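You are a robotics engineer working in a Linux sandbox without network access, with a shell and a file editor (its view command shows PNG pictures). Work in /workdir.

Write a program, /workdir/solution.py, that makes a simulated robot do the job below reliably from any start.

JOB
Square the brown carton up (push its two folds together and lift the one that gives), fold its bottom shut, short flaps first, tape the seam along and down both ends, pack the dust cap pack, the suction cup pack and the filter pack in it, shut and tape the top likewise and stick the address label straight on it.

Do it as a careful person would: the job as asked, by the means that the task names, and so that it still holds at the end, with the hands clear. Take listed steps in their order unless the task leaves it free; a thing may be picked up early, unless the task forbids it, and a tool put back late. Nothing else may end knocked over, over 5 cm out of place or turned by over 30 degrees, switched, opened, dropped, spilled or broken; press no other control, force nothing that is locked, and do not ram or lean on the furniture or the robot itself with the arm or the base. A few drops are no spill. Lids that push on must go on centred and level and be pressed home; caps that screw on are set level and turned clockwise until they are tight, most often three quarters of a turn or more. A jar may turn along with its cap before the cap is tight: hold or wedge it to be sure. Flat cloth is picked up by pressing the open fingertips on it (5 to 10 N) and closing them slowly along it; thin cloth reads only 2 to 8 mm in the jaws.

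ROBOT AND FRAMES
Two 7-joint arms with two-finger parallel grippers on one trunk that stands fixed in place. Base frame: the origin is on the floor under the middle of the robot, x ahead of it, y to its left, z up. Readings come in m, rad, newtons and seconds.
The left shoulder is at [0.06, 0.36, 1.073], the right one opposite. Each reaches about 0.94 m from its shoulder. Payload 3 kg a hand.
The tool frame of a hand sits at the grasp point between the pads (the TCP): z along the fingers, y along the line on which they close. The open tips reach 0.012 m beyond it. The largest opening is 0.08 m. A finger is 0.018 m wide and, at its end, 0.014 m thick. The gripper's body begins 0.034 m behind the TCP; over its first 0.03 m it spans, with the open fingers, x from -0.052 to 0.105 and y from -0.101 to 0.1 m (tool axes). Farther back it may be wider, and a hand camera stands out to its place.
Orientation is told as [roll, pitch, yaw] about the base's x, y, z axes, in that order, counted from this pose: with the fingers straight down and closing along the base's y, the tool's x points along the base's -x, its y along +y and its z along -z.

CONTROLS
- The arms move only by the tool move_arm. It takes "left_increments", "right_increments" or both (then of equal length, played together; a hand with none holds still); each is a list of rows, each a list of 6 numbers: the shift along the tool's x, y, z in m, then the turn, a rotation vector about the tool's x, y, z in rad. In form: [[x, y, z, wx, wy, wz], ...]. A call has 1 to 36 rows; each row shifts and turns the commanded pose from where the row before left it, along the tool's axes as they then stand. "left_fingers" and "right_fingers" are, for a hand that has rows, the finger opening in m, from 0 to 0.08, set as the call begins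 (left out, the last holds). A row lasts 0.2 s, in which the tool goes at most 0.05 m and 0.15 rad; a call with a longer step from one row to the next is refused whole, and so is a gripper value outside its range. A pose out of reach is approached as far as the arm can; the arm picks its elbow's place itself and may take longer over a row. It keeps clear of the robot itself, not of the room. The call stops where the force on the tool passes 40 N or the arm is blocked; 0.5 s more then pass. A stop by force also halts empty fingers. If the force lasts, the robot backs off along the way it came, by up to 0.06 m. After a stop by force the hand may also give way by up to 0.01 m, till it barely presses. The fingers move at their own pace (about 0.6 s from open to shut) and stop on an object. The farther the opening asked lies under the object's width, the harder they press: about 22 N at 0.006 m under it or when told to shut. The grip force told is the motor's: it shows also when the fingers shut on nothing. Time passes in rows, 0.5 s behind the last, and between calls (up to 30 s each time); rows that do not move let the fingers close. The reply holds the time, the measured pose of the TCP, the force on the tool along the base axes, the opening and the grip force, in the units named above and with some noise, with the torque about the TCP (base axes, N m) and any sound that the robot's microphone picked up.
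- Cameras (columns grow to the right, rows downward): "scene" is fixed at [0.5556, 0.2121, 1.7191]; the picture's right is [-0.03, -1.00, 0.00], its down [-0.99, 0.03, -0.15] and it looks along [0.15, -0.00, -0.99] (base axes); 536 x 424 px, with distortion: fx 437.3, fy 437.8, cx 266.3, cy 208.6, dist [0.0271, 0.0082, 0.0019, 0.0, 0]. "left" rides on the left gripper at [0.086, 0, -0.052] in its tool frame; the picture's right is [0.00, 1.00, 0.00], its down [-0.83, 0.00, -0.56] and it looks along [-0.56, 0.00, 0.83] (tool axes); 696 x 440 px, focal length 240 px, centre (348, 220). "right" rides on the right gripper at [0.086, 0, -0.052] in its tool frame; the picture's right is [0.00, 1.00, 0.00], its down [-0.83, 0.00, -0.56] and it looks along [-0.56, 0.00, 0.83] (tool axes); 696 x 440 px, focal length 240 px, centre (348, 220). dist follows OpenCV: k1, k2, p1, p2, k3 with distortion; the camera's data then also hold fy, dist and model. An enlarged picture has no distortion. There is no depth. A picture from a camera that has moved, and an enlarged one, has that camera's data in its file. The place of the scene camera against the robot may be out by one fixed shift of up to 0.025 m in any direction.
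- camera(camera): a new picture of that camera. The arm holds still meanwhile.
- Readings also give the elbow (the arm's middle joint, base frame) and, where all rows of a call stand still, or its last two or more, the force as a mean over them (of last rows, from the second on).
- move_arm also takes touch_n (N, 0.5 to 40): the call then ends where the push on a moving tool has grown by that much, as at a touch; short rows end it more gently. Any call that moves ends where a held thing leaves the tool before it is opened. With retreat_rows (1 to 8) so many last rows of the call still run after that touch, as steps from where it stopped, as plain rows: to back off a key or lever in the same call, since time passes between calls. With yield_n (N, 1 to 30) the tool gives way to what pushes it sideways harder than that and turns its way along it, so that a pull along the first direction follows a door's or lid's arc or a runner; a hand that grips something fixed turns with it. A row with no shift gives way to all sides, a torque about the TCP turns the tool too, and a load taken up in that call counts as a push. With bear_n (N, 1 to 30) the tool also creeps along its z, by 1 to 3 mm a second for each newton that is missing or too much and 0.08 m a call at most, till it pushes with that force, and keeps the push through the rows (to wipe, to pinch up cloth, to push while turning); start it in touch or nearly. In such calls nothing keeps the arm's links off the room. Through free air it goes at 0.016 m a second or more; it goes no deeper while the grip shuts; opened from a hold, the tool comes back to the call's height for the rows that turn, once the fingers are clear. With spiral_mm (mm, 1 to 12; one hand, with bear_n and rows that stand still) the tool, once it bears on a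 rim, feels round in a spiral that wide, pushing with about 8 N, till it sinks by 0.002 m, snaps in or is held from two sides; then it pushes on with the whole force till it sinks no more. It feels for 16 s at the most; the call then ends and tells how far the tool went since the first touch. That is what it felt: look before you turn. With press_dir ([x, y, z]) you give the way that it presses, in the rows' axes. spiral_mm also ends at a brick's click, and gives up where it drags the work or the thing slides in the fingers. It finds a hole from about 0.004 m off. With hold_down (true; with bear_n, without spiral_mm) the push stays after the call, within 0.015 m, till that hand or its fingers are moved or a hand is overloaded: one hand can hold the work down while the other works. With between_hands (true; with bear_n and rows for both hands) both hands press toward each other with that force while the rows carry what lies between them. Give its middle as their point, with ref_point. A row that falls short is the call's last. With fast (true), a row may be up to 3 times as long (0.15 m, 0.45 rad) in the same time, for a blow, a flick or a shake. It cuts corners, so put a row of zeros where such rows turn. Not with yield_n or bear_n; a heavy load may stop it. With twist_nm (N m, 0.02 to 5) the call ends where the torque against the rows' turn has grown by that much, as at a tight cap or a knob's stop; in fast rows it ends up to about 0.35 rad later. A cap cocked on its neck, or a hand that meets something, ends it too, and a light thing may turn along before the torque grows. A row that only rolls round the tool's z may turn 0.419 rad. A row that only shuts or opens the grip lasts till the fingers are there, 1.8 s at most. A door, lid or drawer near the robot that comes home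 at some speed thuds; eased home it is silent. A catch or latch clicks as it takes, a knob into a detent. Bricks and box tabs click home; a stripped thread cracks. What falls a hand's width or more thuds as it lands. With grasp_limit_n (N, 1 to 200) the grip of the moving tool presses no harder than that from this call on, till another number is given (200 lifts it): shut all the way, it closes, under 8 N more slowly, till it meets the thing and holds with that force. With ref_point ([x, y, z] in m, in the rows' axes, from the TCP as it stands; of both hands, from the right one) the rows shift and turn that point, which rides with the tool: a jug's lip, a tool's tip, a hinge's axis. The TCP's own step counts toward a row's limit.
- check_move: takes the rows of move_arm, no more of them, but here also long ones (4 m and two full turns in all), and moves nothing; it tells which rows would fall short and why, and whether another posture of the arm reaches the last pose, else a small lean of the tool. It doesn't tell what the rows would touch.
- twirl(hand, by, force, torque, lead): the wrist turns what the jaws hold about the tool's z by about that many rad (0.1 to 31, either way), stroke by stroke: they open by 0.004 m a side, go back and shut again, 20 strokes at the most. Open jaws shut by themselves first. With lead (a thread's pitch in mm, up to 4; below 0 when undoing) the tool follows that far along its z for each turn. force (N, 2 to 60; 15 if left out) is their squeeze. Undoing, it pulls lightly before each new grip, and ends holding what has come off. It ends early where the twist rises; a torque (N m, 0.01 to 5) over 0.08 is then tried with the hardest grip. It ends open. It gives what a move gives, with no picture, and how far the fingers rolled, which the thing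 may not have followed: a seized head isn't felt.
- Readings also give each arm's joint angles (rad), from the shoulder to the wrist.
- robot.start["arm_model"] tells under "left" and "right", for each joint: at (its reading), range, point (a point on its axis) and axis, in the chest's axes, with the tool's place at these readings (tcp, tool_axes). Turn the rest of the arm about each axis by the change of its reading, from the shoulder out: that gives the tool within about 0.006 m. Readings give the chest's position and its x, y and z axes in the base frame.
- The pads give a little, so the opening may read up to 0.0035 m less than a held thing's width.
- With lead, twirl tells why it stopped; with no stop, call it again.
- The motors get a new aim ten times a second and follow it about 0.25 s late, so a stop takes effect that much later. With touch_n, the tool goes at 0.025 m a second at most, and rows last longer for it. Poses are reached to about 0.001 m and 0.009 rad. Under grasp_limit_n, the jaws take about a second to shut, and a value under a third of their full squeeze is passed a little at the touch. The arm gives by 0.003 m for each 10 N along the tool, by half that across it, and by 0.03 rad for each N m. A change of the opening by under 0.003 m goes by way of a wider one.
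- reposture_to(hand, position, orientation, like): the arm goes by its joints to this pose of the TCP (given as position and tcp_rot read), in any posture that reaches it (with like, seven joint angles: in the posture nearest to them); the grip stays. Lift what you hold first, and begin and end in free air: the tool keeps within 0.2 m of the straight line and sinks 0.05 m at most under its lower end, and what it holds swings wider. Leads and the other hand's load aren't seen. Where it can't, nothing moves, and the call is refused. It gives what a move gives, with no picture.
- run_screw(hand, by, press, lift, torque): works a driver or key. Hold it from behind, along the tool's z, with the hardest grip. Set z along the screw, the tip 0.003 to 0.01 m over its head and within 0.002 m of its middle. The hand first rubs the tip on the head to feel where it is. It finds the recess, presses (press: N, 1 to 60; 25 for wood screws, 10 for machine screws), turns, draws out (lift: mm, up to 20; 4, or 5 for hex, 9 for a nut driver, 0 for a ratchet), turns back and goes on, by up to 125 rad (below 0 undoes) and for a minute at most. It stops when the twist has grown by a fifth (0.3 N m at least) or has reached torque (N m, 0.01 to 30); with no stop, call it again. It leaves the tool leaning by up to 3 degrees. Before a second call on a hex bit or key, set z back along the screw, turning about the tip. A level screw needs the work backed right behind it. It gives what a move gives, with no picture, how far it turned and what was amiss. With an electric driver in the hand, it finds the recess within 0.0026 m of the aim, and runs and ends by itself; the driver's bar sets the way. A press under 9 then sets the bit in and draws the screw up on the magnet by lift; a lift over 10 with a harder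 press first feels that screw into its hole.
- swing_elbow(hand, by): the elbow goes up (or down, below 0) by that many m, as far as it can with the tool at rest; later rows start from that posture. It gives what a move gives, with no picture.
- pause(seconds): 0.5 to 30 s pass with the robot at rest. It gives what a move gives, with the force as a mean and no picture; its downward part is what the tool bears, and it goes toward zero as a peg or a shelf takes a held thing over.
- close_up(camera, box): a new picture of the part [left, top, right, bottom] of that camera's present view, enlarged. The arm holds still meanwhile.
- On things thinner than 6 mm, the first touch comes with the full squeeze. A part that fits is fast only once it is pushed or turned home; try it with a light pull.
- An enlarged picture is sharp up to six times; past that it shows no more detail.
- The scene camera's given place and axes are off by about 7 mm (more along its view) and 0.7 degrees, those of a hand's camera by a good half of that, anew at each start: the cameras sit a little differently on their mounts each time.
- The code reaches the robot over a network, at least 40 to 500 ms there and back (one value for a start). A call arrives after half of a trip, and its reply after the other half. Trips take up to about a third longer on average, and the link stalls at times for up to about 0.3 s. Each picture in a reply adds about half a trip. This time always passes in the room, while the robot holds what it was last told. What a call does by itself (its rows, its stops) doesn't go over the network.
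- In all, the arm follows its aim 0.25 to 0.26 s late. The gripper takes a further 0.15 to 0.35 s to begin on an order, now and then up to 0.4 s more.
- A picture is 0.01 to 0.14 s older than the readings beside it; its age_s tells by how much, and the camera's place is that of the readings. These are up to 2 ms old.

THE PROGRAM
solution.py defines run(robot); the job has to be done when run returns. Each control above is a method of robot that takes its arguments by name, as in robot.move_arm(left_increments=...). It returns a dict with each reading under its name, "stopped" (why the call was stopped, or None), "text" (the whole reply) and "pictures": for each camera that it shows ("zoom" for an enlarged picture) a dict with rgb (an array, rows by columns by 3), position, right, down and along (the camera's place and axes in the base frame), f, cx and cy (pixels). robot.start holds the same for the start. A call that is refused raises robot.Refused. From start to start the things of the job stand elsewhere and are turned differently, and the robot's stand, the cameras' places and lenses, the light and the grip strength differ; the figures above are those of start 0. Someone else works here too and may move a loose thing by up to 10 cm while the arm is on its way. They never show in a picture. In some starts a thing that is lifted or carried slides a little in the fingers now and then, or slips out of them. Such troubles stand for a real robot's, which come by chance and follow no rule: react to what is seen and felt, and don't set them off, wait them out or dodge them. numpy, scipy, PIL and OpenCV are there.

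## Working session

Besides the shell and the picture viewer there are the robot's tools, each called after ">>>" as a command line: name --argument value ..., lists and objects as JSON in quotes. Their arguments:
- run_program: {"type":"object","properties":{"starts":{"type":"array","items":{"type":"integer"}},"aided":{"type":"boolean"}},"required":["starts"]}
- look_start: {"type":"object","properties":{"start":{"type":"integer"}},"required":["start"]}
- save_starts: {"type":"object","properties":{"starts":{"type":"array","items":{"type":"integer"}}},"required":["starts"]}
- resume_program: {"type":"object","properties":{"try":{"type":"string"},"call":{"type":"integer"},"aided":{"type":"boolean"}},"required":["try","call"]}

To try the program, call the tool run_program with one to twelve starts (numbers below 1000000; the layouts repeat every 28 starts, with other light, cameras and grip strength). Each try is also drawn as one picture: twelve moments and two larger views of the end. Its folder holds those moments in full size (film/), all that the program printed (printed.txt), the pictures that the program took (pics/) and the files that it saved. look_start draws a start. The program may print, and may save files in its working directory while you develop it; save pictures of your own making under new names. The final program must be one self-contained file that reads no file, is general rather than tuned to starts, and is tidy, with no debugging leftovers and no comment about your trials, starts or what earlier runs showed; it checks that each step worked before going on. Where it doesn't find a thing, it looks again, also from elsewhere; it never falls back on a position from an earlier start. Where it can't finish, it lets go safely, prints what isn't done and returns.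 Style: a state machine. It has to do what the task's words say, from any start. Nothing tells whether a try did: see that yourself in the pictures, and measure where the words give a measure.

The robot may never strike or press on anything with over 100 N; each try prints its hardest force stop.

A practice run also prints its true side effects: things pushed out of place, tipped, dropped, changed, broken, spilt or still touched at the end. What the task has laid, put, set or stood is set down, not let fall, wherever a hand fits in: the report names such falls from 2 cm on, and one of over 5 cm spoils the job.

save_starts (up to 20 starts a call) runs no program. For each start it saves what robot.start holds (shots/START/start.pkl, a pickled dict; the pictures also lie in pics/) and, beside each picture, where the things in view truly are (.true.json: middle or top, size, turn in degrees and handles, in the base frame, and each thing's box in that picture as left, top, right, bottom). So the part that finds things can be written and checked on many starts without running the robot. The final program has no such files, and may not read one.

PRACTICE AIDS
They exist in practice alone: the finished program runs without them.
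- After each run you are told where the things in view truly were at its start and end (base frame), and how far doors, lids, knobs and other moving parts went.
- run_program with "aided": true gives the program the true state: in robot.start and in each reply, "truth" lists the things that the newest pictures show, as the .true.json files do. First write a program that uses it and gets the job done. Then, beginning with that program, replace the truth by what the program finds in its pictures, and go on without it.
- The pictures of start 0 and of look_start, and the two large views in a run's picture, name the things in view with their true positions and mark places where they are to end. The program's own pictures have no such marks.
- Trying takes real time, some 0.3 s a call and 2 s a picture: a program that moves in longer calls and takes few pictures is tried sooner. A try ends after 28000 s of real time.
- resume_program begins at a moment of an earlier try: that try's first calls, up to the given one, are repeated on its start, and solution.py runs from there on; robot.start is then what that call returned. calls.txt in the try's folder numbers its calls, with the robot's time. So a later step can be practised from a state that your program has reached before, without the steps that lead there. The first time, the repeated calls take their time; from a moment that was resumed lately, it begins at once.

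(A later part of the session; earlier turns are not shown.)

```bash
cd /workdir; cat src/b3_find.py; cat dev/dv.py
```

```text
# ---------------------------------------------------------------- finding things in pictures

def groove(start, end, width):
    aside = np.cross(Z, unit(np.subtract(end, start))) * width / 2
    return np.vstack([edge(start - aside, end - aside, DARKER, piece=0.12), edge(start + aside, end + aside, LIGHTER, piece=0.12)])


def circle(x, y, height, radius):
    return [vec(x, y, height) + radius * heading(angle) for angle in range(0, 360, 60)]


def disc(x, y, height, radius, tint):
    """Short tangents all round a disc."""
    return np.vstack([edge(*[vec(x, y, height) + radius * heading(angle + aside) for aside in (-12, 12)], tint)
                      for angle in range(0, 360, 45)])


PAD_LINES = (((0.009, 0.0404, 0.0095), (0.009, 0.0496, 0.0095), (0.009, 0.0496, -0.0054)),
             ((0.009, 0.0489, -0.0054), (-0.009, 0.0489, -0.0054), (-0.009, 0.0404, -0.0054), (-0.009, 0.0404, 0.0006)))
PAD_EDGES = np.vstack([edge(vec(*a) * (1, side, 1), vec(*b) * (1, side, 1), side * LIGHTER, (-Z, -Z))
                       for side in (-1, 1) for line in PAD_LINES for a, b in zip(line, line[1:])])
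SLIT_EDGES = np.vstack([groove(vec(-0.0355, side * 0.047, 0.009), vec(-0.0355, side * 0.122, 0.009), 0.0055) for side in (-1, 1)])
FLAT_EDGES = np.vstack([SLIT_EDGES, SLIT_EDGES, ring(rectangle((-0.184, 0.184), (-0.123, 0.123), 0.009), ANY, piece=0.13)]
                       + [groove(vec(a, side * crease, 0.009), vec(b, side * crease, 0.009), 0.006) for side in (-1, 1)
                          for a, b, crease in ((-0.18, -0.04, SHORT_CREASE), (-0.03, 0.18, LONG_CREASE))])
HANDLE = rectangle((-0.1525, -0.0215), (-0.0295, -0.0085), 0.037)
GUN_EDGES = np.vstack([ring(HANDLE, REDDER, piece=0.045), disc(0.0345, 0.009, 0.057, 0.037, (REDDER - YELLOWER) / 2)])
LABEL_EDGES = ring(rectangle((-0.0575, 0.0575), (-0.0385, 0.0385), LABEL[2]), LIGHTER / 4)
TABLE_EDGES = np.vstack([edge(0.9 * Y, 0 * Y, YELLOWER, piece=0.1), edge(0 * X, 0.4 * X, YELLOWER, piece=0.1)])


def mount_error(view, pose):
    """How the camera sits off its stated place, told by the open fingers' pads: shift in the tool frame, and roll."""
    def edges_at(errors):
        turns = Rotation.from_rotvec(-np.radians(errors[:, 3:]) * CAMERA_AXES[:, 2]).as_matrix()
        edges = np.repeat(PAD_EDGES[None], len(errors), axis=0)
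        ends = (PAD_EDGES[:, :2] - CAMERA - errors[:, None, None, :3]) @ turns.transpose(0, 2, 1)[:, None] + CAMERA
        edges[:, :, :2], edges[:, :, 3:] = pose[0] + ends @ pose[1].T, -pose[1][:, 2]
        return edges

    steps = (0.0015, 0.0015, 0.0015, 1)
    error, contrast = refine([view], edges_at, candidates([view], edges_at, np.zeros(4), (0.014, 0.011, 0.015, 0), steps, 6), steps)
    return error if contrast > 0.45 else None


def flat_in(views, guess, spans):
    steps = (0.006, 0.006, 3)
    places = candidates(views, lambda places: posed(SLIT_EDGES, places), (*guess.middle[:2], guess.yaw), spans, steps, 40)
    place, contrast = refine(views, lambda places: posed(FLAT_EDGES, places), places, steps, 0.0012 * len(views))
    return Block(place, place[2], FLAT), contrast


def gun_in(views, guess, spans):
    place, contrast = locate(views, GUN_EDGES, (*guess.middle[:2], guess.yaw), spans, (0.01, 0.01, 6))
    return Block(place, place[2], GUN), contrast


def label_in(views, guess, spans):
    place, contrast = locate(views, LABEL_EDGES, (*guess.middle[:2], guess.yaw), spans, (0.009, 0.009, 8))
    return Block(place, place[2], LABEL), contrast


def carton_edges(stance):
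    lying = stance.top == 'wall'
    edges = box_edges(stance.size - (vec(0.004, 0.001, 0) if lying else vec(0.007, 0.001, 0)), 0.12)
    edges[:, :2] -= stance.offset * X
    crease = stance.height + LONG_CREASE
    if stance.top == 'shut':
        edges = np.vstack([edges] + 2 * [groove(vec(-0.105, 0, stance.size[2]), vec(0.105, 0, stance.size[2]), 0.003)])
    if stance.top == 'left flap out':
        edges = np.vstack([edges[edges[:, :2, 1].min(axis=1) < 0.07],
                           edge(vec(-0.105, SHORT / 2, crease), vec(0.105, SHORT / 2, crease), piece=0.12)])
    return edges


def carton_in(views, guess, spans):
    edges, height = carton_edges(guess.stance), guess.stance.height

    def edges_at(places):
        slant = np.outer(Z, Y) if guess.stance.top == 'wall' else np.outer(Y, X)
        skewed = np.repeat(edges[None], len(places), axis=0)
        skewed[:, :, :2] += (edges[:, :2] - height * Z) @ slant * np.radians(places[:, 3, None, None, None])
        return posed(skewed, places)

    places = candidates(views, edges_at, (*guess.middle[:2], guess.yaw, 0), (*spans, 0), (0.01, 0.01, 5, 1), 8)
    place, contrast = refine(views, edges_at, places, (0.01, 0.01, 5, 3), 0.0018)
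    return Carton(place, place[2], guess.stance, place[3]), contrast


def likeness(name, colour):
    """How far each colour, told against the table's, is that of this pack: 0 to 1."""
    red, yellow = colour[..., 1], colour[..., 2]
    margin = {'dust cap pack': np.minimum(red - 1.5 * yellow - 0.35, red + 0.1),
              'suction cup pack': np.minimum(red - 0.15, yellow - 0.1),
              'filter pack': -red - yellow - 0.85}[name]
    return np.clip(margin / 0.3, 0, 1)


def pack_in(views, name, area, shapes):
    """The pack, lying in one of these shapes, where its colour is densest in the area (low x, y, high x, y)."""
    points = np.stack(np.meshgrid(*[np.arange(area[i], area[i + 2], 0.005) for i in (0, 1)], [TABLE + 0.025]), axis=-1)[:, :, 0]
    votes = np.mean([sample(likeness(name, view.colour) * view.open, view.pixels(points)) for view in views], axis=0)
    votes = cv2.GaussianBlur(votes, (0, 0), 4, borderType=cv2.BORDER_CONSTANT)
    x, y, _ = points.reshape(-1, 3)[votes.argmax()]
    views = [view.near(likeness(name, view.colour) > 0.5, 0.012 * view.focal / np.linalg.norm(view.position - (x, y, TABLE)))
             for view in views]
    fits = [(*locate(views, box_edges(shape), (x, y, 0), (0.024, 0.024, 90), (0.004, 0.004, 6), 0.0005 * len(views)), shape) for shape in shapes]
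    place, contrast, shape = max(fits, key=lambda fit: fit[1])
    return Block(place, place[2], shape), contrast, votes.max()


def hold_in(view, pose, edges, guess, spans):
    """How a held thing lies between the fingers, from its edges as they lie in the tool frame when it has not moved."""
    edges = edges.copy()
    edges[:, [0, 1, 3, 4]] = edges[:, [0, 1, 3, 4]][..., [2, 0, 1]]
    middle = (guess.slide[2], guess.slide[0], guess.angle)
    (z, x, angle), contrast = locate([view], edges, middle, spans, (0.002, 0.002, 2), frame=(pose[0], pose[1][:, [2, 0, 1]]))
    return Hold((x, 0, z), angle), contrast


def tape_shows(views, point, across):
    """Whether the tape covers this point of a face: it is yellower than the card on both sides of it, or it gleams."""
    def colour(view, offsets):
        return np.median(sample(view.colour, view.pixels(point + np.outer(offsets, across))), axis=0)

    steps = [colour(view, np.linspace(-0.014, 0.014, 15)) - (colour(view, -BESIDE_TAPE) + colour(view, BESIDE_TAPE)) / 2 for view in views]
    return any(step[2] > 0.15 or step[0] > 0.25 for step in steps)


BESIDE_TAPE = np.linspace(0.036, 0.055, 9)


def handle_in(view, pose):
    """How the tape gun lies in the fingers: the nearer its red handle is to the camera, the wider it looks.

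    A gun that has swung far comes to rest with its handle against the camera."""
    _, patches = cv2.connectedComponents(np.uint8(likeness('dust cap pack', view.colour) > 0.5))
    middle = patches[100:300, 330:366]
    if np.mean(middle > 0) < 0.5:
        return None
    handle = patches == np.bincount(middle[middle > 0]).argmax()
    if handle[:280].sum(axis=1).max() > 280:
        return Hold(turn=20)
    change = np.linalg.norm(np.gradient(cv2.blur(view.rgb.astype(np.float32), (1, 7)), axis=1), axis=2) ** 2

    def border(row, column):
        columns = np.arange(column - 4, column + 5).clip(0, change.shape[1] - 1)
        return np.average(columns, weights=change[row, columns] + 1e-6)

    def ray(column, row):
        return pose[1].T @ view.axes @ vec(*(vec(column, row) - view.centre) / view.focal, 1)

    camera, points = pose[1].T @ (view.position - pose[0]), []
    for row in np.flatnonzero(handle[:280].any(axis=1))[5::5]:
        left, right = (border(row, column) for column in np.flatnonzero(handle[row])[[0, -1]])
        points.append(camera + ray((left + right) / 2, row) * view.focal * HANDLE_WIDTH / max(right - left, 1))
    x, _, z = np.transpose(points)
    slope = theilslopes(z, x)[0]
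    height = np.median(z - slope * x) - HANDLE_RIM
    column = round((left + right) / 2)
    blue = np.log(view.rgb[300:412, column - 10:column + 11, 2].mean(axis=1) + 12)
    end = ray(column, 302 + (blue[:-4] - blue[4:]).argmax())
    end = camera + end * (height + HANDLE_END[2] + slope * camera[0] - camera[2]) / (end[2] - slope * end[0])
    angle = -math.degrees(math.atan(slope))
    return Hold((end - rot(Y, angle) @ HANDLE_END) * (1, 0, 1), angle)


HANDLE_WIDTH, HANDLE_RIM, HANDLE_END = 0.022, -0.0068, vec(-0.0147, 0, -0.0118)
import sys, glob, pickle, time, os, inspect, traceback
sys.path.insert(0,'/workdir/dev')
for _f in sorted(glob.glob('/workdir/src/[a-y]*.py')): exec(compile(open(_f).read(),_f,'exec'))
np.set_printoptions(precision=3, suppress=True, linewidth=200)
def true_carton(b):
    T=b.truth; g=lambda *ks: next((np.array(T[k]['centre']) for k in ks if k in T),None)
    f,k,l,r=g('brown carton'),g('brown carton back wall'),g('brown carton left wall'),g('brown carton right wall')
    if abs(l[2]-r[2])<.1: return (l+r)/2,wrap(bearing(l-r),0,180)
    return (f+k+l+r)/4,wrap(bearing(f-k)-90,0,180)
def err(b,t,period=360): return np.r_[(b.middle-t.middle)[:2]*1000,wrap(b.yaw-t.yaw,0,period)]
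class Stop(Exception): pass
class Stub:
    def true_flat(s):
        t=s.truth['brown carton inside']; e=heading(t['yaw']); return Block(vec(*t['top'])+0.042*np.cross(Z,e)+0.075*e,t['yaw'],FLAT)
    def true_label(s):
        t=s.truth['address label']; return Block(t['centre'],t['yaw']+90,LABEL)
    def true_pack(s,name):
        t=s.truth.get(name,dict(centre=(0,0),yaw=0)); return Block(t['centre'],t['yaw'],PACKS[name])
    def true_gun(s):
        t=s.truth.get('red tape gun',dict(centre=(0,0),yaw=0)); return Block(t['centre'],t['yaw'],GUN)
SKIP=('call','move','go','shift','shift_both','<lambda>','wrapped','<genexpr>','<listcomp>','run','play','<module>','view','w')
class Dev(Job,Stub):
    "logs every call and every fit; truth is used for the log only"
    until=None
    def __init__(s, robot):
        super().__init__(robot); s.truth={}; s.n=0; s.note(robot.start); s.ang=''; s.t0=time.time(); s.ref=None
        G=globals()
        for fn in ('flat_in','gun_in','label_in','carton_in','pack_in','handle_in','mount_error','hold_in','tape_shows'):
            G.setdefault('_'+fn,G[fn]); G[fn]=s.logged(fn,G['_'+fn])
        for st in [k for k,v in Job.__dict__.items() if inspect.isfunction(v) and v.__code__.co_argcount==1 and k not in('run','__init__')]: setattr(s,st,s.state(st))
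    def state(s,st):
        f=getattr(s,st)
        def w():
            if st==s.until: raise Stop()
            print('== #%d %s t=%d real=%d'%(s.n,st,s.reply['time_s'],time.time()-s.t0))
            try: return f()
            except Trouble as e:
                print('TROUBLE #%d'%s.n,st,e); s.troubles.append('#%d %s: %s'%(s.n,st,str(e)[:50])); raise
        return w
    def logged(s,fn,f):
        def w(*a,**k):
            t0=time.process_time(); r=f(*a,**k); dt=time.process_time()-t0
            try:
                if fn=='mount_error': print('FIT',fn,r)
                elif fn=='tape_shows': s.tapes=getattr(s,'tapes','')+'.#'[bool(r)]
                elif fn in('handle_in','hold_in'):
                    h=r if fn=='handle_in' else r[0]; print('FIT #%d'%s.n,fn,h and (h.slide*1000).round(1),h and round(h.angle,1),'' if fn=='handle_in' else round(r[1],2),end=' ')
                    hand='left' if fn=='handle_in' else 'right'; g=s.truth['red tape gun' if hand=='left' else 'address label']; p,R=s.pose(hand); c=R.T@(g['centre']-p)
                    if hand=='left': d=R.T@(g['handles'][0]-p)-c; sig=-math.degrees(math.atan2(d[2],d[0])); print('true',((c-rot(Y,sig)@vec(-.037,.019,.004))*1000).round(1),round(sig,1))
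                    else: print('true',c,g['yaw'],g['tilt'])
                else:
                    b=r[0]; print('FIT #%d'%s.n,fn,a[1] if fn=='pack_in' else '',len(a[0]),b.middle[:2],round(b.yaw,1),np.round(r[1:],2),'cpu %.1f'%dt,end=' ')
                    if fn!='pack_in': print('guess',err(b,a[1]).round(0),end=' ')
                    if fn=='carton_in': print(b.stance.top,b.size[2],'skew',round(b.skew,1),end=' ')
                    t={'flat_in':s.true_flat,'gun_in':s.true_gun,'label_in':s.true_label,'pack_in':lambda:s.true_pack(a[1]),'carton_in':lambda:Carton(*true_carton(s),b.stance)}[fn]()
                    print('err',err(b,t,180).round(1))
            except Exception: print()
            return r
        return w
    def note(s,r):
        for t in r.get('truth',[]) or []: s.truth[t['name']]=t
    def where(s): return '>'.join([f.function for f in inspect.stack(0) if f.function not in SKIP and '/src/' in f.filename][:3][::-1])
    def call(s,name,**kw):
        s.n+=1; r=super().call(name,**kw); s.note(r); o=['#%d'%s.n,s.where()]
        if name!='move_arm': o.append(name)
        o+=[f'{k[:5]}={kw[k]:.3g}' for k in ('bear_n','touch_n') if k in kw]
        for h in HANDS:
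            if h+'_increments' in kw or abs(s.force(h)).max()>2.5:
                p,F,C=s.pose(h)[0],vec(*s.reply.get(h+'_mean force',s.force(h))),s.carton
                if h=='left' and s.gun_in_hand: p=s.point(h,GUN_HOLD.point(ROLLER)); F=F+4.3*Z
                if C: p,F=(p-C.middle)@C.axes,F@C.axes
                o.append(h[0].upper()+'(%d %d %d) F(%.1f %.1f %.1f) g%.1f'%(*(p*1000).round(),*F,s.gap(h)*1000))
                if h=='left' and s.gun_in_hand: o.append('T%.2f'%np.dot(s.reply['left_wrist_torque'],C.across))
        if r['stopped'] and 'as was asked' not in r['stopped']: o.append('STOP '+r['stopped'][:70])
        for l in r['text'].split('\n'):
            if 'out of reach' in l: o.append('REACH '+l[l.find('('):][:100])
            if 'heard' in l: o.append(l[:60])
        a=s.angles()
        if a!=s.ang: o.append('{'+a+'}'); s.ang=a
        print(*o); return r
    def angles(s): return ' '.join('%s=%s'%(''.join(w[0] for w in n.split()[2:]),round(t['now'])) for n,t in sorted(s.truth.items()) if 'now' in t and ('flap' in n or 'left' in n) and abs(t['now'])>1.5)
    def view(s,hand,*a):
        v=super().view(hand,*a)
        pickle.dump(dict(hand=hand,where=s.where(),jpg=cv2.imencode('.png',v.rgb)[1],position=v.position,axes=v.axes,focal=v.focal,centre=v.centre,open=np.packbits(v.open>0),wood=s.wood[hand],truth=dict(s.truth),poses={h:s.pose(h) for h in HANDS},gaps={h:s.gap(h) for h in HANDS},carton=s.carton,gun=s.gun,label=s.label,packs=dict(s.packs),flat=s.flat,table=s.table),open('v%03d.pkl'%s.n,'wb'))
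        return v
    def play(s,until=None):
        s.until=until; s.troubles=[]; out=sys.stdout; sys.stdout=open('log.txt','a',1); crash=''
        try: s.run()
        except Stop: pass
        except Exception: traceback.print_exc(file=sys.stdout); crash='CRASH'
        print('calls',s.n,'real',round(time.time()-s.t0),getattr(s,'tapes','')); sys.stdout=out; print(crash,'done',s.steps_done,'calls',s.n,getattr(s,'tapes',''),*s.troubles[:8],sep='; ')
```

```bash
cd /workdir; cat dev/cl.py dev/kin.py dev/dm.py dev/s1.py dev/dry.py; cat solution.py
```

```text
import sys; sys.path.insert(0,'/workdir/dev')
from kin import Kin, arms
from dv import *
K=arms()
def wrist(h,q):
    p,R,P,A=K[h].fk(q); a,b=A[4],A[5]; W=P[5]+b*((P[4]-P[5])@b); E=P[3]+A[3]*((W-P[3])@A[3]); f=a*np.sign(a@(W-E))
    return p,R,E,W,f,b
SG=None
def spheres(h,q,opening=.04):
    p,R,E,W,f,b=wrist(h,q); s=SG*b; w7=p-0.2104*R[:,2]; out=[]
    def cap(a,b,r,name): out.extend([(*(a+(b-a)*t),r,name) for t in np.linspace(0,1,8)])
    cap(SHOULDER[h],E,.07,0); cap(E,W-.22*f,.058,1); cap(W-.2*f+.03*s,W-.1*f+.075*s,.04,2); cap(W-.1*f+.075*s,W+.078*s,.04,2); cap(W+.075*s,W-.01*s,.052,3); cap(W,w7,.048,4); cap(w7-.035*R[:,2],p-.14*R[:,2],.047,5)
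    out+=[(*x,.001,6) for x in hand_points((p,R),opening)[:len(BODY)]]
    return np.array(out)
q=[0.913,1.007,-0.513,1.138,1.447,1.044,-1.749]; SG=np.sign(wrist('right',q)[5][2])
NAMES='upper fore link5 disc link6 link7 hand gunhandle gunroll gunfront'.split()
def gun_spheres(pose,hold=GUN_HOLD):
    L=[((u,0,0),.014,7) for u in np.linspace(0,.105,6)]+[((-.0715+.04*cos(a),.028+.04*sin(a),z),.013,8) for a in range(0,360,30) for z in(-.012,.018)]+[((x,y,z),.008,9) for x,y in((-.178,-.036),(-.137,-.036),(-.08,-.022),(-.02,-.008)) for z in(-.018,.026)]
    return np.array([(*(pose[0]+pose[1]@hold.point(vec(*x))),r,n) for x,r,n in L])
def clearance(A,B):
    d=np.linalg.norm(A[:,None,:3]-B[None,:,:3],axis=2)-A[:,None,3]-B[None,:,3]; i,j=np.unravel_index(d.argmin(),d.shape); return round(d.min()*1000),NAMES[int(A[i,4])],NAMES[int(B[j,4])]
def family(h,pose,q0,n=9,step=.22):
    "postures along the self-motion"
    k=K[h]; q,e=k.ik(*pose,q0); out=[q] if e<1e-3 else []
    for sg in(1,-1):
        c=q.copy(); prev=None
        for i in range(n):
            p,R,P,A=k.fk(c); J=np.vstack([np.cross(A,p-P).T,A.T]); v=np.linalg.svd(J)[2][-1]; v*=np.sign(v@prev) if prev is not None else sg*np.sign(v[2]); prev=v
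            c2,e=k.ik(*pose,np.clip(c+step*v,k.lo,k.hi))
            if e>1e-3 or np.linalg.norm(c2-c)<.05: break
            c=c2; out=out+[c] if sg>0 else [c]+out
    return out
import numpy as np, pickle
from lib import *
def rodr(a, t):
    c, s = math.cos(t), math.sin(t); x, y, z = a; C = 1 - c
    return np.array([[c+x*x*C, x*y*C-z*s, x*z*C+y*s],[y*x*C+z*s, c+y*y*C, y*z*C-x*s],[z*x*C-y*s, z*y*C+x*s, c+z*z*C]])
class Kin:
    def __init__(s, start, h):
        m = start['arm_model'][h]; s.at = np.array(m['at']); s.lo, s.hi = np.array(m['range']).T
        o = np.array(start['chest position']); s.pts = np.array(m['point']) + o
        s.ax = np.array([unit(a) for a in m['axis']]); s.tcp = np.array(m['tcp']) + o
        U, _, V = np.linalg.svd(np.array(m['tool_axes']).T); s.R = U @ V
    def fk(s, q):
        R = np.eye(3); t = np.zeros(3); P = []; Ax = []
        for i in range(7):
            p = R @ s.pts[i] + t; a = R @ s.ax[i]; P.append(p); Ax.append(a)
            Q = rodr(a, q[i] - s.at[i]); R = Q @ R; t = Q @ (t - p) + p
        return R @ s.tcp + t, R @ s.R, np.array(P), np.array(Ax)
    def ik(s, p, R, q, n=80, center=0.0):
        q = np.array(q, float)
        for it in range(n):
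            p0, R1, P, Ax = s.fk(q)
            e = np.r_[p - p0, 0.3 * cv2.Rodrigues(R @ R1.T)[0].ravel()]
            if np.linalg.norm(e) < 3e-4 and (not center or it > n // 2): break
            J = np.vstack([np.cross(Ax, p0 - P).T, 0.3 * Ax.T])
            free = np.ones(7)
            for _ in range(2):
                Jf = J * free; Ji = Jf.T @ np.linalg.inv(Jf @ Jf.T + 1e-4 * np.eye(6)); dq = Ji @ e
                if center and it < n // 2:
                    g = -center * ((2 * q - s.lo - s.hi) / (s.hi - s.lo)) ** 5; dq += (np.eye(7) - Ji @ Jf) @ (g * free)
                hit = ((q + dq < s.lo) & (q <= s.lo + 1e-6)) | ((q + dq > s.hi) & (q >= s.hi - 1e-6))
                if not hit.any(): break
                free[hit] = 0
            dq *= min(1, 0.3 / max(1e-9, abs(dq).max()))
            q = np.clip(q + dq, s.lo, s.hi)
        return q, np.linalg.norm(e)
    def margin(s, q): return min((q - s.lo).min(), (s.hi - q).min())
    def solve(s, p, R, tries=25, seed=0):
        rng = np.random.default_rng(seed); out = []
        for k in range(tries):
            q0 = s.at.copy() if k == 0 else np.clip(s.at + rng.normal(size=7) * [.6, .5, .7, .5, 1.2, .7, 1.5], s.lo, s.hi)
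            q, e = s.ik(np.array(p, float), R, q0, center=0.5)
            if e < 1e-3:
                P = s.fk(q)[2]
                if P[3, 2] > 0.9: out.append((s.margin(q), q, P[3], P[4]))
        return sorted(out, key=lambda o: -o[0])
def arms():
    st = pickle.load(open('/workdir/shots/0/start.pkl', 'rb'))
    return {h: Kin(st, h) for h in ('left', 'right')}
if __name__ == '__main__':
    K = arms()
    for h in K: print(K[h].fk(K[h].at)[:2])
    st = pickle.load(open('/workdir/shots/2/start.pkl', 'rb'))
    for h in K: print(K[h].fk(np.array(st[h + '_joint angles']))[:2], st[h + '_position'])
    for p, R in [([0.65,0.33,1.05],frame([1,0,-0.1],x=[0,0,1])), ([0.72,0.33,1.05],rot(Y,-35)@R0), ([0.72,0.66,0.88],down(0)), ([0.75,0.55,0.87],down(60))]:
        print(K['left'].solve(p, R)[:1])
from dv import *
import json, warnings; warnings.simplefilter('ignore')
def mkview(d): return View(d['rgb'],d['position'],d['axes'],d['focal'],d['centre'])
def picview(p): return View(p['rgb'],vec(*p['position']),np.column_stack([p[k] for k in('right','down','along')]),p['f'],vec(p['cx'],p['cy']))
def load(f):
    d=pickle.load(open(f,'rb')); d['views']={k:mkview(v) for k,v in d['views'].items()}; d['f']=f; d['what']=d.get('name'); d['run']=f.split('/')[-2]; d['k']=int(d['run'].split('start')[1]); d['name']=d['run'].replace('_start','s')+'/'+f.split('/')[-1][1:4]; return d
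def dumps(tag,pat='0[7-9]*'): return [load(f) for f in sorted(glob.glob('/workdir/runs/%s/d???_%s.pkl'%(pat,tag)))]
def sheet(ims,cols,w,names=None,out='/workdir/view/a.png'):
    L=[]
    for i,im in enumerate(ims):
        im=np.ascontiguousarray(np.clip(im,0,255).astype(np.uint8)); 
        if im.ndim==2: im=np.dstack([im]*3)
        im=cv2.resize(im,(w,int(im.shape[0]*w/im.shape[1])),interpolation=cv2.INTER_AREA)
        if names: cv2.putText(im,names[i],(4,14),0,0.45,(255,255,0),1)
        L.append(im)
    rows=[]
    for i in range(0,len(L),cols):
        r=L[i:i+cols]; h=max(x.shape[0] for x in r)
        rows.append(np.hstack([np.pad(x,((0,h-x.shape[0]),(0,0),(0,0))) for x in r]+[np.zeros((h,w,3),np.uint8)]*(cols-len(r))))
    cv2.imwrite(out,np.vstack(rows)[:,:,::-1])
def draw(v,E,im=None,col=(0,255,0),gamma=1):
    im=(255*(v.rgb/255.)**gamma).astype(np.uint8) if im is None else im
    for e in E:
        s=v.position-e[0]
        if max(e[3]@s,e[4]@s)>0: cv2.line(im,*[tuple(np.clip(v.pixels(q)*16,-1e5,1e5).round().astype(int).tolist()) for q in e[:2]],col,1,cv2.LINE_AA,4)
    return im
def shots(ks=range(36)):
    for k in ks:
        st=pickle.load(open('/workdir/shots/%d/start.pkl'%k,'rb')); T={}
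        for c in ('scene','left','right'):
            j=json.load(open('/workdir/shots/%d/pics/000_%s.true.json'%(k,c)))
            for t in (j if isinstance(j,list) else j.get('things',j.get('truth'))): T[t['name']]=t
        poses={h:(vec(*st[h+'_position']),Rotation.from_euler('xyz',st[h+'_tcp_rot']).as_matrix()@FINGERS_DOWN) for h in HANDS}
        yield dict(name='sh%d'%k,truth=T,poses=poses,views={h:picview(st['pictures'][h]) for h in HANDS},start=st,k=k)
CAL=pickle.load(open('/workdir/dev/cal.pkl','rb'))
def cal(d,key,h=None):
    h=h or key; v=d['views'][key]
    if d['run']>'080': return v
    e=CAL[d['k'],h]; R=v.axes@CAMERA_AXES.T
    return View(v.rgb,v.position+R@(e[:3]-BIAS),v.axes@rot(Z,e[3]),v.focal,v.centre)
BIAS=vec(0,0,0)
class Tr(Stub):
    def __init__(s,d): s.truth=d['truth']; s.packs={}
def ortho(v,b,z,ha,hb,res=.0005):
    A,B=np.meshgrid(np.arange(-ha,ha,res),np.arange(hb,-hb,-res))
    return sample(v.rgb.astype(np.float32),v.pixels(level(b.middle,z)+A[...,None]*b.along+B[...,None]*b.across))
def ticks(im,ha,hb,res=.0005,step=.02):
    im=np.ascontiguousarray(np.clip(im,0,255).astype(np.uint8))
    for a in np.arange(-.2,.21,step):
        x,y=int(round((a+ha)/res)),int(round((hb-a)/res))
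        cv2.putText(im,'%d'%round(a*1000),(x-8,10),0,.3,(0,0,255),1); cv2.putText(im,'%d'%round(a*1000),(0,y+3),0,.3,(0,0,255),1)
        for b in np.arange(-.2,.21,step): cv2.circle(im,(x,int(round((hb-b)/res))),1,(0,255,0),-1)
    return im
def prep(d,key,h=None,wood=vec(0,.26,.4)):
    h=h or key; v=cal(d,key,h); v.colour=v.colour-wood.astype(np.float32); p,R=d['poses'][h]; g=d['gaps'][h]
    for s in (-1,1): v.hide(p+np.array([(x,s*(g/2+y),z) for x in (-.013,.013) for y,z in ((-.002,.014),(.017,.014),(-.002,-.008),(.04,-.034),(.01,-.034))])@R.T)
    o=[x for x in HANDS if x!=h][0]; P=hand_points(d['poses'][o],d['gaps'][o])
    for part in (P[:len(BODY)],P[len(BODY):]):
        part=part[(part-v.position)@v.axes[:,2]>.03]
        if len(part)>2: v.hide(part)
    return v
def stance(d):
    g=d['guess'].stance
    if isinstance(g,Stance): return g
    n=int(d['name'][-3:]); L=[s for s in (TUBE,UPENDED,UPENDED_SHUT,ON_END,UPRIGHT,UPRIGHT_SHUT) if s[:3]==g]
    return UPRIGHT_WIDE if L[0] is UPRIGHT and n>250 else L[0]

def vw(run,n):
    f=glob.glob('/workdir/runs/%s/v%03d.pkl'%(run.replace('s','_start'),n))[0]; d=pickle.load(open(f,'rb'))
    v=View(cv2.imdecode(d['jpg'],1),d['position'],d['axes'],d['focal'],d['centre']); v.colour-=d['wood']; v.open=np.unpackbits(d['open']).reshape(440,696).astype(np.float32); v.d=d; v.name='%s/%d'%(run,n); return v
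def vws(pat,where):
    out=[]
    for f in sorted(glob.glob('/workdir/runs/%s/log.txt'%pat)):
        for l in open(f):
            w=l.split()
            if len(w)>2 and w[2]=='camera' and re.search(where,w[1]): out.append(vw(f.split('/')[-2].replace('_start','s'),int(w[0][1:])))
    return out
import sys; sys.path.insert(0,'/workdir/dev')
from dm import *
vs=[vw(*a.split('/')[:1],int(a.split('/')[1])) for a in sys.argv[3:]]
sheet([v.rgb for v in vs],int(sys.argv[1]),int(sys.argv[2]),[v.name for v in vs])
from dv import *
import dv
from lays import layout
import warnings; warnings.simplefilter('ignore')
class DryRobot:
    class Refused(Exception): pass
    def __init__(s):
        s.near={}
        s.P={'left':[vec(.45,.45,1.05),down(0)],'right':[vec(.5,-.2,1.05),down(0)]}; s.g={'left':.08,'right':.08}; s.log=[]; s.tag=''; s.start=s.reply(); s.n=0
    def reply(s):
        r=dict(stopped=None,text='',time_s=0)
        for h,(p,R) in s.P.items():
            r.update({h+'_position':list(p),h+'_tcp_rot':list(Rotation.from_matrix(R@FINGERS_DOWN).as_euler('xyz')),h+'_wrist_force':[0,3.,4.],h+'_finger_gap':s.g[h],h+'_wrist_torque':[0,0,0],h+'_grip_force':22})
        return r
    def reposture_to(s,hand,position,orientation,like):
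        s.P[hand]=[vec(*position),Rotation.from_euler('xyz',orientation).as_matrix()@FINGERS_DOWN]; return s.reply()
    def move_arm(s,**k):
        s.n+=1; tr={h:[] for h in HANDS}
        for h in HANDS:
            s.g[h]=k.get(h+'_fingers',s.g[h])
            if s.g[h]==0: s.g[h]=0.021 if 'tape' in s.tag or 'gun' in s.tag else 0.05
            for row in k.get(h+'_increments',[]):
                assert np.linalg.norm(row[:3])<=.05 and np.linalg.norm(row[3:])<=.15,(s.tag,row)
                p,R=s.P[h]; s.P[h]=[p+R@row[:3],R@Rotation.from_rotvec(row[3:]).as_matrix()]; s.log.append((s.tag,h,*s.P[h],s.g[h])); tr[h].append(s.P[h])
        if s.near is not None:
            n=max(map(len,tr.values()))
            for i in range(n):
                a,b=[hand_points(tr[h][i] if tr[h] else s.P[h],s.g[h]) for h in HANDS]; d=np.linalg.norm(a[:,None]-b,axis=2).min()
                if d<s.near.get(s.tag,(9,))[0]: s.near[s.tag]=(round(d,3),s.n)
        return s.reply()
    def pause(s,**k): return s.reply()
class Dry(Job):
    def drag(s,w):
        d=min(b.gap_to(f) for f in w for b in s.obstacles()[:-1])
        if d<.005: print('drag clear',round(d,3))
        super().drag(w)
    def view(s,*a): return View(np.zeros((4,4,3),np.uint8),Z,np.eye(3),1,np.zeros(2))
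    def calibrate(s,h): pass
    def find_table(s,v): s.table=Table(s.L['edge'],s.L['right'],1.)
    def search(s,what,*a,**k):
        L=s.L; return {'flat carton':L['flat'],'label':Block(*L['label'],LABEL),'tape gun':L['gun'] or Block((.81,.71),-11,GUN),**L['packs']}[what]
    def track(s,what,guess,look,*a): look(guess); return guess
    def find_pack(s,n,h): return s.packs[n]
    def gun_hold(s): return GUN_HOLD
    def packs_in_carton(s,n): super().packs_in_carton(n); return True
    def label_straight(s,*a): return True
dv.tape_shows=lambda *a: True
dv.hold_in=lambda *a: (Hold(),1)
def dry(k,check=True):
    r=DryRobot(); j=Dry(r); j.L=layout(k); state='survey'; out={}
    try:
        while state:
            assert r.n<1200
            r.tag=state; n0=len(r.log); st=state; state=getattr(j,state)()
            if not check: continue
            obs=j.obstacles()[:-2]
            for tag,h,p,R,g in r.log[n0:]:
                o=out.setdefault((tag,h),[9,9]); o[0]=min(o[0],reach_left(h,(p,R)))
                if 'pack' not in tag and 'label' not in tag and 'align' not in tag: o[1]=min([o[1]]+[b.distance(hand_points((p,R),g)) for b in obs])
    except Trouble as e: print('TROUBLE',state,e)
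    print(k,'calls',r.n,*['%s/%s reach %.3f'%(t,h[0],v[0]) for (t,h),v in out.items() if -1<v[0]<0.0],*['%s/%s clear %.3f'%(t,h[0],v[1]) for (t,h),v in out.items() if v[1]<0.015],sep='; ')
    print({k:v for k,v in r.near.items() if v[0]<.04}); return r,j
if __name__=='__main__':
    for k in map(int,sys.argv[1:]): t=time.time(); dry(k)
import sys; sys.path.insert(0,'/workdir/dev')
from dv import *
class T(Dev):
    def clear_packs(s):
        s.carton=C=Carton(s.flat.middle,WORK_YAW,UPRIGHT_SHUT)
        s.gun=s.find_gun(s.gun); s.grip_gun(s.gun); s.gun_in_hand=True; s.raise_gun(s.gun,C); hold=s.gun_hold()
        def gun(a,c,up,lean=10): return hold.placed(level(C.at(a,c),TABLE+0.023+up),ROLLER,rot(C.across,lean)@axes(-C.across,Z))
        def up(): return s.point('left',hold.point(ROLLER))[2]-TABLE-0.023
        def lane(c,plan,a=-0.09):
            print('LANE',c,plan)
            s.go('left',gun(a,c,.05),gun(a,c,.008))
            s.go('left',gun(a,c,-.01),step=.002,touch_n=1)
            for n,l in plan:
                if n>0:
                    s.shift('left',0*Z,hold=8,bear_n=n,press=-Z); a+=l
                    s.go('left',gun(a,c,up()),step=.002,bear_n=n,press=-Z,hold=2)
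                else:
                    u=up(); s.go('left',gun(a,c,u-n),gun(a+l,c,u-n),gun(a+l,c,u+.0005),step=.002); a+=l
            s.go('left',gun(a,c,up(),-48),bear_n=3,press=-Z,turn=.05)
            s.go('left',gun(a,c,.06,-48),step=.01)
        lane(-0.075,[(6,.03),(4,.03),(3,.03),(2,.03),(1.2,.03)],-0.095)
        lane(0.0,[(6,.025),(-.003,.008),(6,.025),(-.003,.02),(6,.025),(-.003,.04),(6,.025)])
        lane(0.075,[(1.5,.03),(2.3,.03),(3,.03),(3.8,.03),(6,.03)],-0.06)
        s.put_gun_down(s.gun); s.gun_in_hand=False
        s.find_flat(s.flat); raise Stop()
def run(robot): T(robot).play()
```

```bash
cd /workdir; ls runs | tail -12; grep -n "lay_tape" runs/080_start3/log.txt | cut -c1-190 | head -80
```

```text
077_start8
078_start10
079_start0
079_start5
080_start0
080_start23
080_start3
080_start5
080_start6
080_start8
081_start3
082_start3
191:#157 tape>lay_tape L(-147 -5 -2) F(0.4 0.0 0.1) g21.9 T0.09 R(41 -9 64) F(-0.1 -1.0 12.8) g50.3
192:#158 tape>lay_tape L(-129 -2 0) F(-0.0 0.1 0.4) g21.9 T0.13 R(41 -9 64) F(0.1 -0.6 12.7) g50.3
193:#159 tape>lay_tape>roll bear_=6 L(-124 -2 -3) F(-4.8 0.2 0.6) g21.9 T0.74 R(41 -9 64) F(0.7 -1.1 12.1) g50.3
194:#160 tape>lay_tape>roll bear_=6 L(-124 -2 45) F(-4.9 0.3 -0.2) g21.9 T0.80 R(41 -9 64) F(1.4 -0.3 12.1) g50.3 heard: rip, rip
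195:#161 lay_tape>round_edge>roll bear_=5 L(-117 -4 57) F(-3.4 -0.1 2.4) g21.9 T0.19 R(41 -9 64) F(1.8 -1.3 12.2) g50.3 heard: rip
196:#162 lay_tape>round_edge>roll bear_=5 L(-106 -2 62) F(-1.3 -0.3 3.9) g21.9 T-0.21 R(41 -9 64) F(0.1 -1.3 12.1) g50.3
197:#163 lay_tape>round_edge>roll bear_=5 L(-93 -4 54) F(-0.7 0.9 7.2) g23.7 T-0.69 R(41 -9 64) F(-0.9 -0.4 13.4) g50.5 heard: rip
198:#164 tape>lay_tape>roll bear_=8 L(-88 -4 55) F(-9.8 4.9 12.3) g23.9 T-0.66 R(41 -10 65) F(4.3 -0.1 12.9) g50.0 {bbf=90 btf=2 fbf=90 ftf=7 lbf=90 lw=88 rbf=90}
199:#165 tape>lay_tape L(-84 -3 56) F(-2.0 2.7 8.5) g23.8 T-0.57 R(41 -8 81) F(-0.4 0.0 -0.2) g50.4 {bbf=90 btf=3 fbf=90 ftf=7 lbf=90 lw=88 rbf=90}
200:#166 tape>lay_tape L(-84 -3 56) F(-0.7 -1.0 9.6) g23.8 T-0.60 R(41 -72 79) F(-0.2 0.4 -0.5) g50.4
201:#167 tape>lay_tape L(-84 -3 56) F(-0.3 -0.4 7.6) g23.8 T-0.60 R(40 -73 65) F(1.5 1.1 7.7) g50.2
202:#168 tape>lay_tape bear_=14 L(-84 -3 56) F(0.4 -0.5 7.7) g23.8 T-0.64 R(40 -73 64) F(-0.1 0.9 13.2) g50.5
203:#169 tape>lay_tape>roll bear_=7 L(-34 -2 61) F(-2.6 1.0 11.1) g21.9 T0.23 R(40 -75 64) F(1.6 -0.8 12.5) g50.5 {bbf=90 btf=4 fbf=90 ftf=7 lbf=90 lw=88 rbf=90}
204:#170 tape>lay_tape>roll bear_=7 L(31 -3 57) F(-7.6 0.2 4.3) g24.7 T1.22 R(41 -75 64) F(3.8 -1.6 13.7) g49.8
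205:#171 tape>lay_tape>roll bear_=7 L(118 -1 47) F(-0.3 -0.6 7.7) g25.5 T0.67 R(41 -74 64) F(2.5 -0.8 12.9) g50.1 heard: snap, rip, rip, rip, rip
206:#172 lay_tape>round_edge>roll bear_=5 L(128 -3 47) F(-0.2 0.2 4.7) g24.5 T0.39 R(41 -74 64) F(1.9 -0.4 13.6) g50.2 heard: rip
207:#173 lay_tape>round_edge>roll bear_=5 L(128 -3 43) F(-0.6 0.7 9.5) g24.6 T1.22 R(41 -74 64) F(2.3 -0.4 13.4) g50.2
208:#174 lay_tape>round_edge>roll bear_=5 L(119 -2 35) F(0.5 0.3 10.0) g25.0 T1.30 R(41 -74 64) F(1.4 -0.1 13.7) g50.2
209:#175 tape>lay_tape>roll bear_=6 L(116 -4 21) F(0.6 0.8 9.7) g27.0 T1.50 R(41 -74 64) F(2.0 -0.7 12.9) g50.2
210:#176 tape>lay_tape>roll bear_=6 L(109 -2 1) F(0.5 1.5 13.3) g30.0 T2.26 R(41 -75 64) F(1.3 -0.8 12.8) g50.2
211:#177 tape>lay_tape>roll bear_=4 L(126 -5 2) F(-0.8 1.4 16.3) g32.3 T2.44 R(41 -75 64) F(1.6 -1.8 13.1) g50.2
212:#178 tape>lay_tape>roll bear_=4 L(130 -3 0) F(0.3 1.9 20.8) g34.0 T2.96 R(41 -75 64) F(1.5 -1.8 14.0) g50.2
213:#179 tape>lay_tape>roll bear_=4 L(136 -4 -3) F(0.2 2.4 22.2) g35.9 T3.20 R(41 -76 64) F(1.4 -2.5 14.6) g50.0 {bbf=90 btf=5 fbf=90 ftf=7 lbf=90 lw=88 rbf=90}
214:#180 tape>lay_tape>roll bear_=4 L(143 -4 -1) F(-0.0 3.8 26.1) g37.4 T3.67 R(41 -77 64) F(1.4 -4.0 14.3) g50.2 {bbf=90 btf=6 fbf=90 ftf=7 lbf=90 lw=88 rbf=90}
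215:#181 tape>lay_tape>roll bear_=4 L(151 -3 -1) F(0.3 5.6 30.1) g38.7 T4.16 R(40 -79 64) F(0.7 -6.1 12.9) g50.2 {bbf=90 btf=7 fbf=90 ftf=7 lbf=90 lw=88 rbf=90}
216:#182 tape>lay_tape L(179 -2 -5) F(-1.2 3.4 25.5) g41.3 T3.62 R(40 -78 64) F(1.7 -5.6 14.1) g50.2
217:#183 tape>lay_tape L(47 212 110) F(-0.1 -0.3 0.6) g21.7 T-0.06 R(40 -74 64) F(-1.3 -0.9 14.8) g50.7 heard: snap {bbf=90 btf=4 fbf=90 ftf=7 lbf=90 lw=88 rbf=90}
218:#184 tape>lay_tape L(47 213 110) F(-0.5 -0.8 0.4) g21.7 T-0.06 R(39 -73 74) F(0.4 -1.2 0.4) g50.2 {bbf=90 btf=2 fbf=90 ftf=7 lbf=90 lw=88 rbf=90}
219:#185 tape>lay_tape L(47 213 110) F(-0.3 -0.1 -0.2) g21.7 T-0.05 R(-44 -118 193) F(0.6 0.4 -0.5) g50.2
419:#354 tape>lay_tape L(-150 -2 2) F(0.2 -0.5 0.5) g21.6 T0.12 R(52 -8 63) F(0.9 -1.2 12.7) g50.3
420:#355 tape>lay_tape L(-130 2 2) F(-0.2 0.1 -0.3) g21.6 T0.14 R(52 -8 63) F(0.6 -2.1 13.4) g50.3
421:#356 tape>lay_tape>roll bear_=6 L(-126 -1 -1) F(-4.6 -0.4 0.4) g21.6 T0.72 R(52 -8 63) F(0.9 -1.8 12.9) g50.3 heard: rip
422:#357 tape>lay_tape>roll bear_=6 L(-125 0 48) F(-5.6 -0.2 -0.2) g21.6 T0.73 R(52 -8 63) F(1.5 -2.5 12.7) g50.3 heard: snap, rip, rip
423:#358 lay_tape>round_edge>roll bear_=5 L(-118 0 61) F(-3.1 -0.3 2.5) g21.6 T0.13 R(52 -8 63) F(1.1 -1.7 13.0) g50.3 heard: rip
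424:#359 lay_tape>round_edge>roll bear_=5 L(-105 0 64) F(-0.2 0.2 2.8) g21.6 T-0.27 R(52 -8 64) F(1.2 -1.7 12.7) g50.3
425:#360 lay_tape>round_edge>roll bear_=5 L(-94 -1 64) F(-0.0 -0.4 7.9) g21.6 T-0.56 R(52 -8 64) F(0.8 -1.7 13.3) g50.3 heard: rip
426:#361 tape>lay_tape>roll bear_=8 L(-85 -1 64) F(-0.4 -0.8 9.8) g21.6 T-0.40 R(52 -8 64) F(1.1 -1.5 12.9) g50.3
427:#362 tape>lay_tape L(-85 0 65) F(0.3 0.4 7.0) g21.6 T-0.48 R(51 -6 81) F(-0.8 -0.4 -0.7) g50.5
428:#363 tape>lay_tape L(-85 0 64) F(-0.8 0.0 8.1) g21.6 T-0.39 R(51 -72 80) F(-0.2 0.7 0.1) g50.5
429:#364 tape>lay_tape L(-85 0 64) F(-0.1 -0.2 8.3) g21.6 T-0.41 R(51 -70 64) F(-0.4 0.0 7.4) g50.9
430:#365 tape>lay_tape bear_=14 L(-85 0 64) F(-0.0 -0.3 8.3) g21.6 T-0.43 R(51 -70 63) F(-2.9 -0.2 13.3) g50.6
431:#366 tape>lay_tape>roll bear_=7 L(-33 0 65) F(-0.0 -0.4 8.6) g21.6 T-0.01 R(52 -70 63) F(-2.5 0.2 14.5) g50.8 heard: rip, rip, rip
432:#367 tape>lay_tape>roll bear_=7 L(41 1 65) F(0.4 0.5 7.4) g21.6 T0.07 R(52 -70 63) F(-1.8 0.7 14.6) g50.8 heard: rip, rip, rip, rip
433:#368 tape>lay_tape>roll bear_=7 L(112 0 64) F(-0.2 0.8 7.5) g21.6 T0.52 R(52 -70 63) F(-1.2 -0.6 14.2) g50.7 heard: rip, rip, rip
434:#369 lay_tape>round_edge>roll bear_=5 L(126 0 58) F(1.5 -0.2 1.4) g21.6 T-0.37 R(52 -70 63) F(-2.4 -0.2 14.4) g50.7
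435:#370 lay_tape>round_edge>roll bear_=5 L(132 0 49) F(3.8 0.2 1.5) g21.6 T-0.57 R(52 -70 63) F(-2.1 -0.2 14.8) g50.7 heard: rip
436:#371 lay_tape>round_edge>roll bear_=5 L(130 1 37) F(7.1 0.5 0.6) g22.2 T-0.93 R(51 -70 63) F(-2.1 -0.2 13.6) g50.8
437:#372 tape>lay_tape>roll bear_=6 L(130 0 23) F(7.1 -0.1 -0.8) g22.2 T-0.95 R(51 -70 63) F(-2.3 0.5 14.7) g50.8 heard: rip
438:#373 tape>lay_tape>roll bear_=6 L(130 -1 -2) F(6.4 -0.3 1.2) g22.2 T-0.77 R(51 -70 63) F(-2.1 -0.7 12.4) g50.7 heard: rip, snap, rip
439:#374 tape>lay_tape>roll bear_=4 L(128 0 -2) F(3.1 0.4 0.6) g22.2 T-0.73 R(51 -70 63) F(-1.8 -0.3 13.0) g50.7
440:#375 tape>lay_tape L(149 -1 -1) F(-0.1 0.3 -0.2) g22.2 T-0.26 R(51 -70 63) F(-0.7 0.3 13.9) g50.7
441:#376 tape>lay_tape L(47 222 135) F(1.3 0.4 -0.1) g21.9 T-0.07 R(51 -70 63) F(-2.6 -0.4 14.6) g50.7 heard: snap
442:#377 tape>lay_tape L(50 221 135) F(-0.5 -0.4 0.3) g21.9 T-0.11 R(51 -69 74) F(0.2 -0.1 -0.5) g50.3
443:#378 tape>lay_tape L(50 222 136) F(-0.2 -0.2 0.5) g21.9 T-0.09 R(-34 -117 195) F(-0.0 0.1 0.3) g50.3
```

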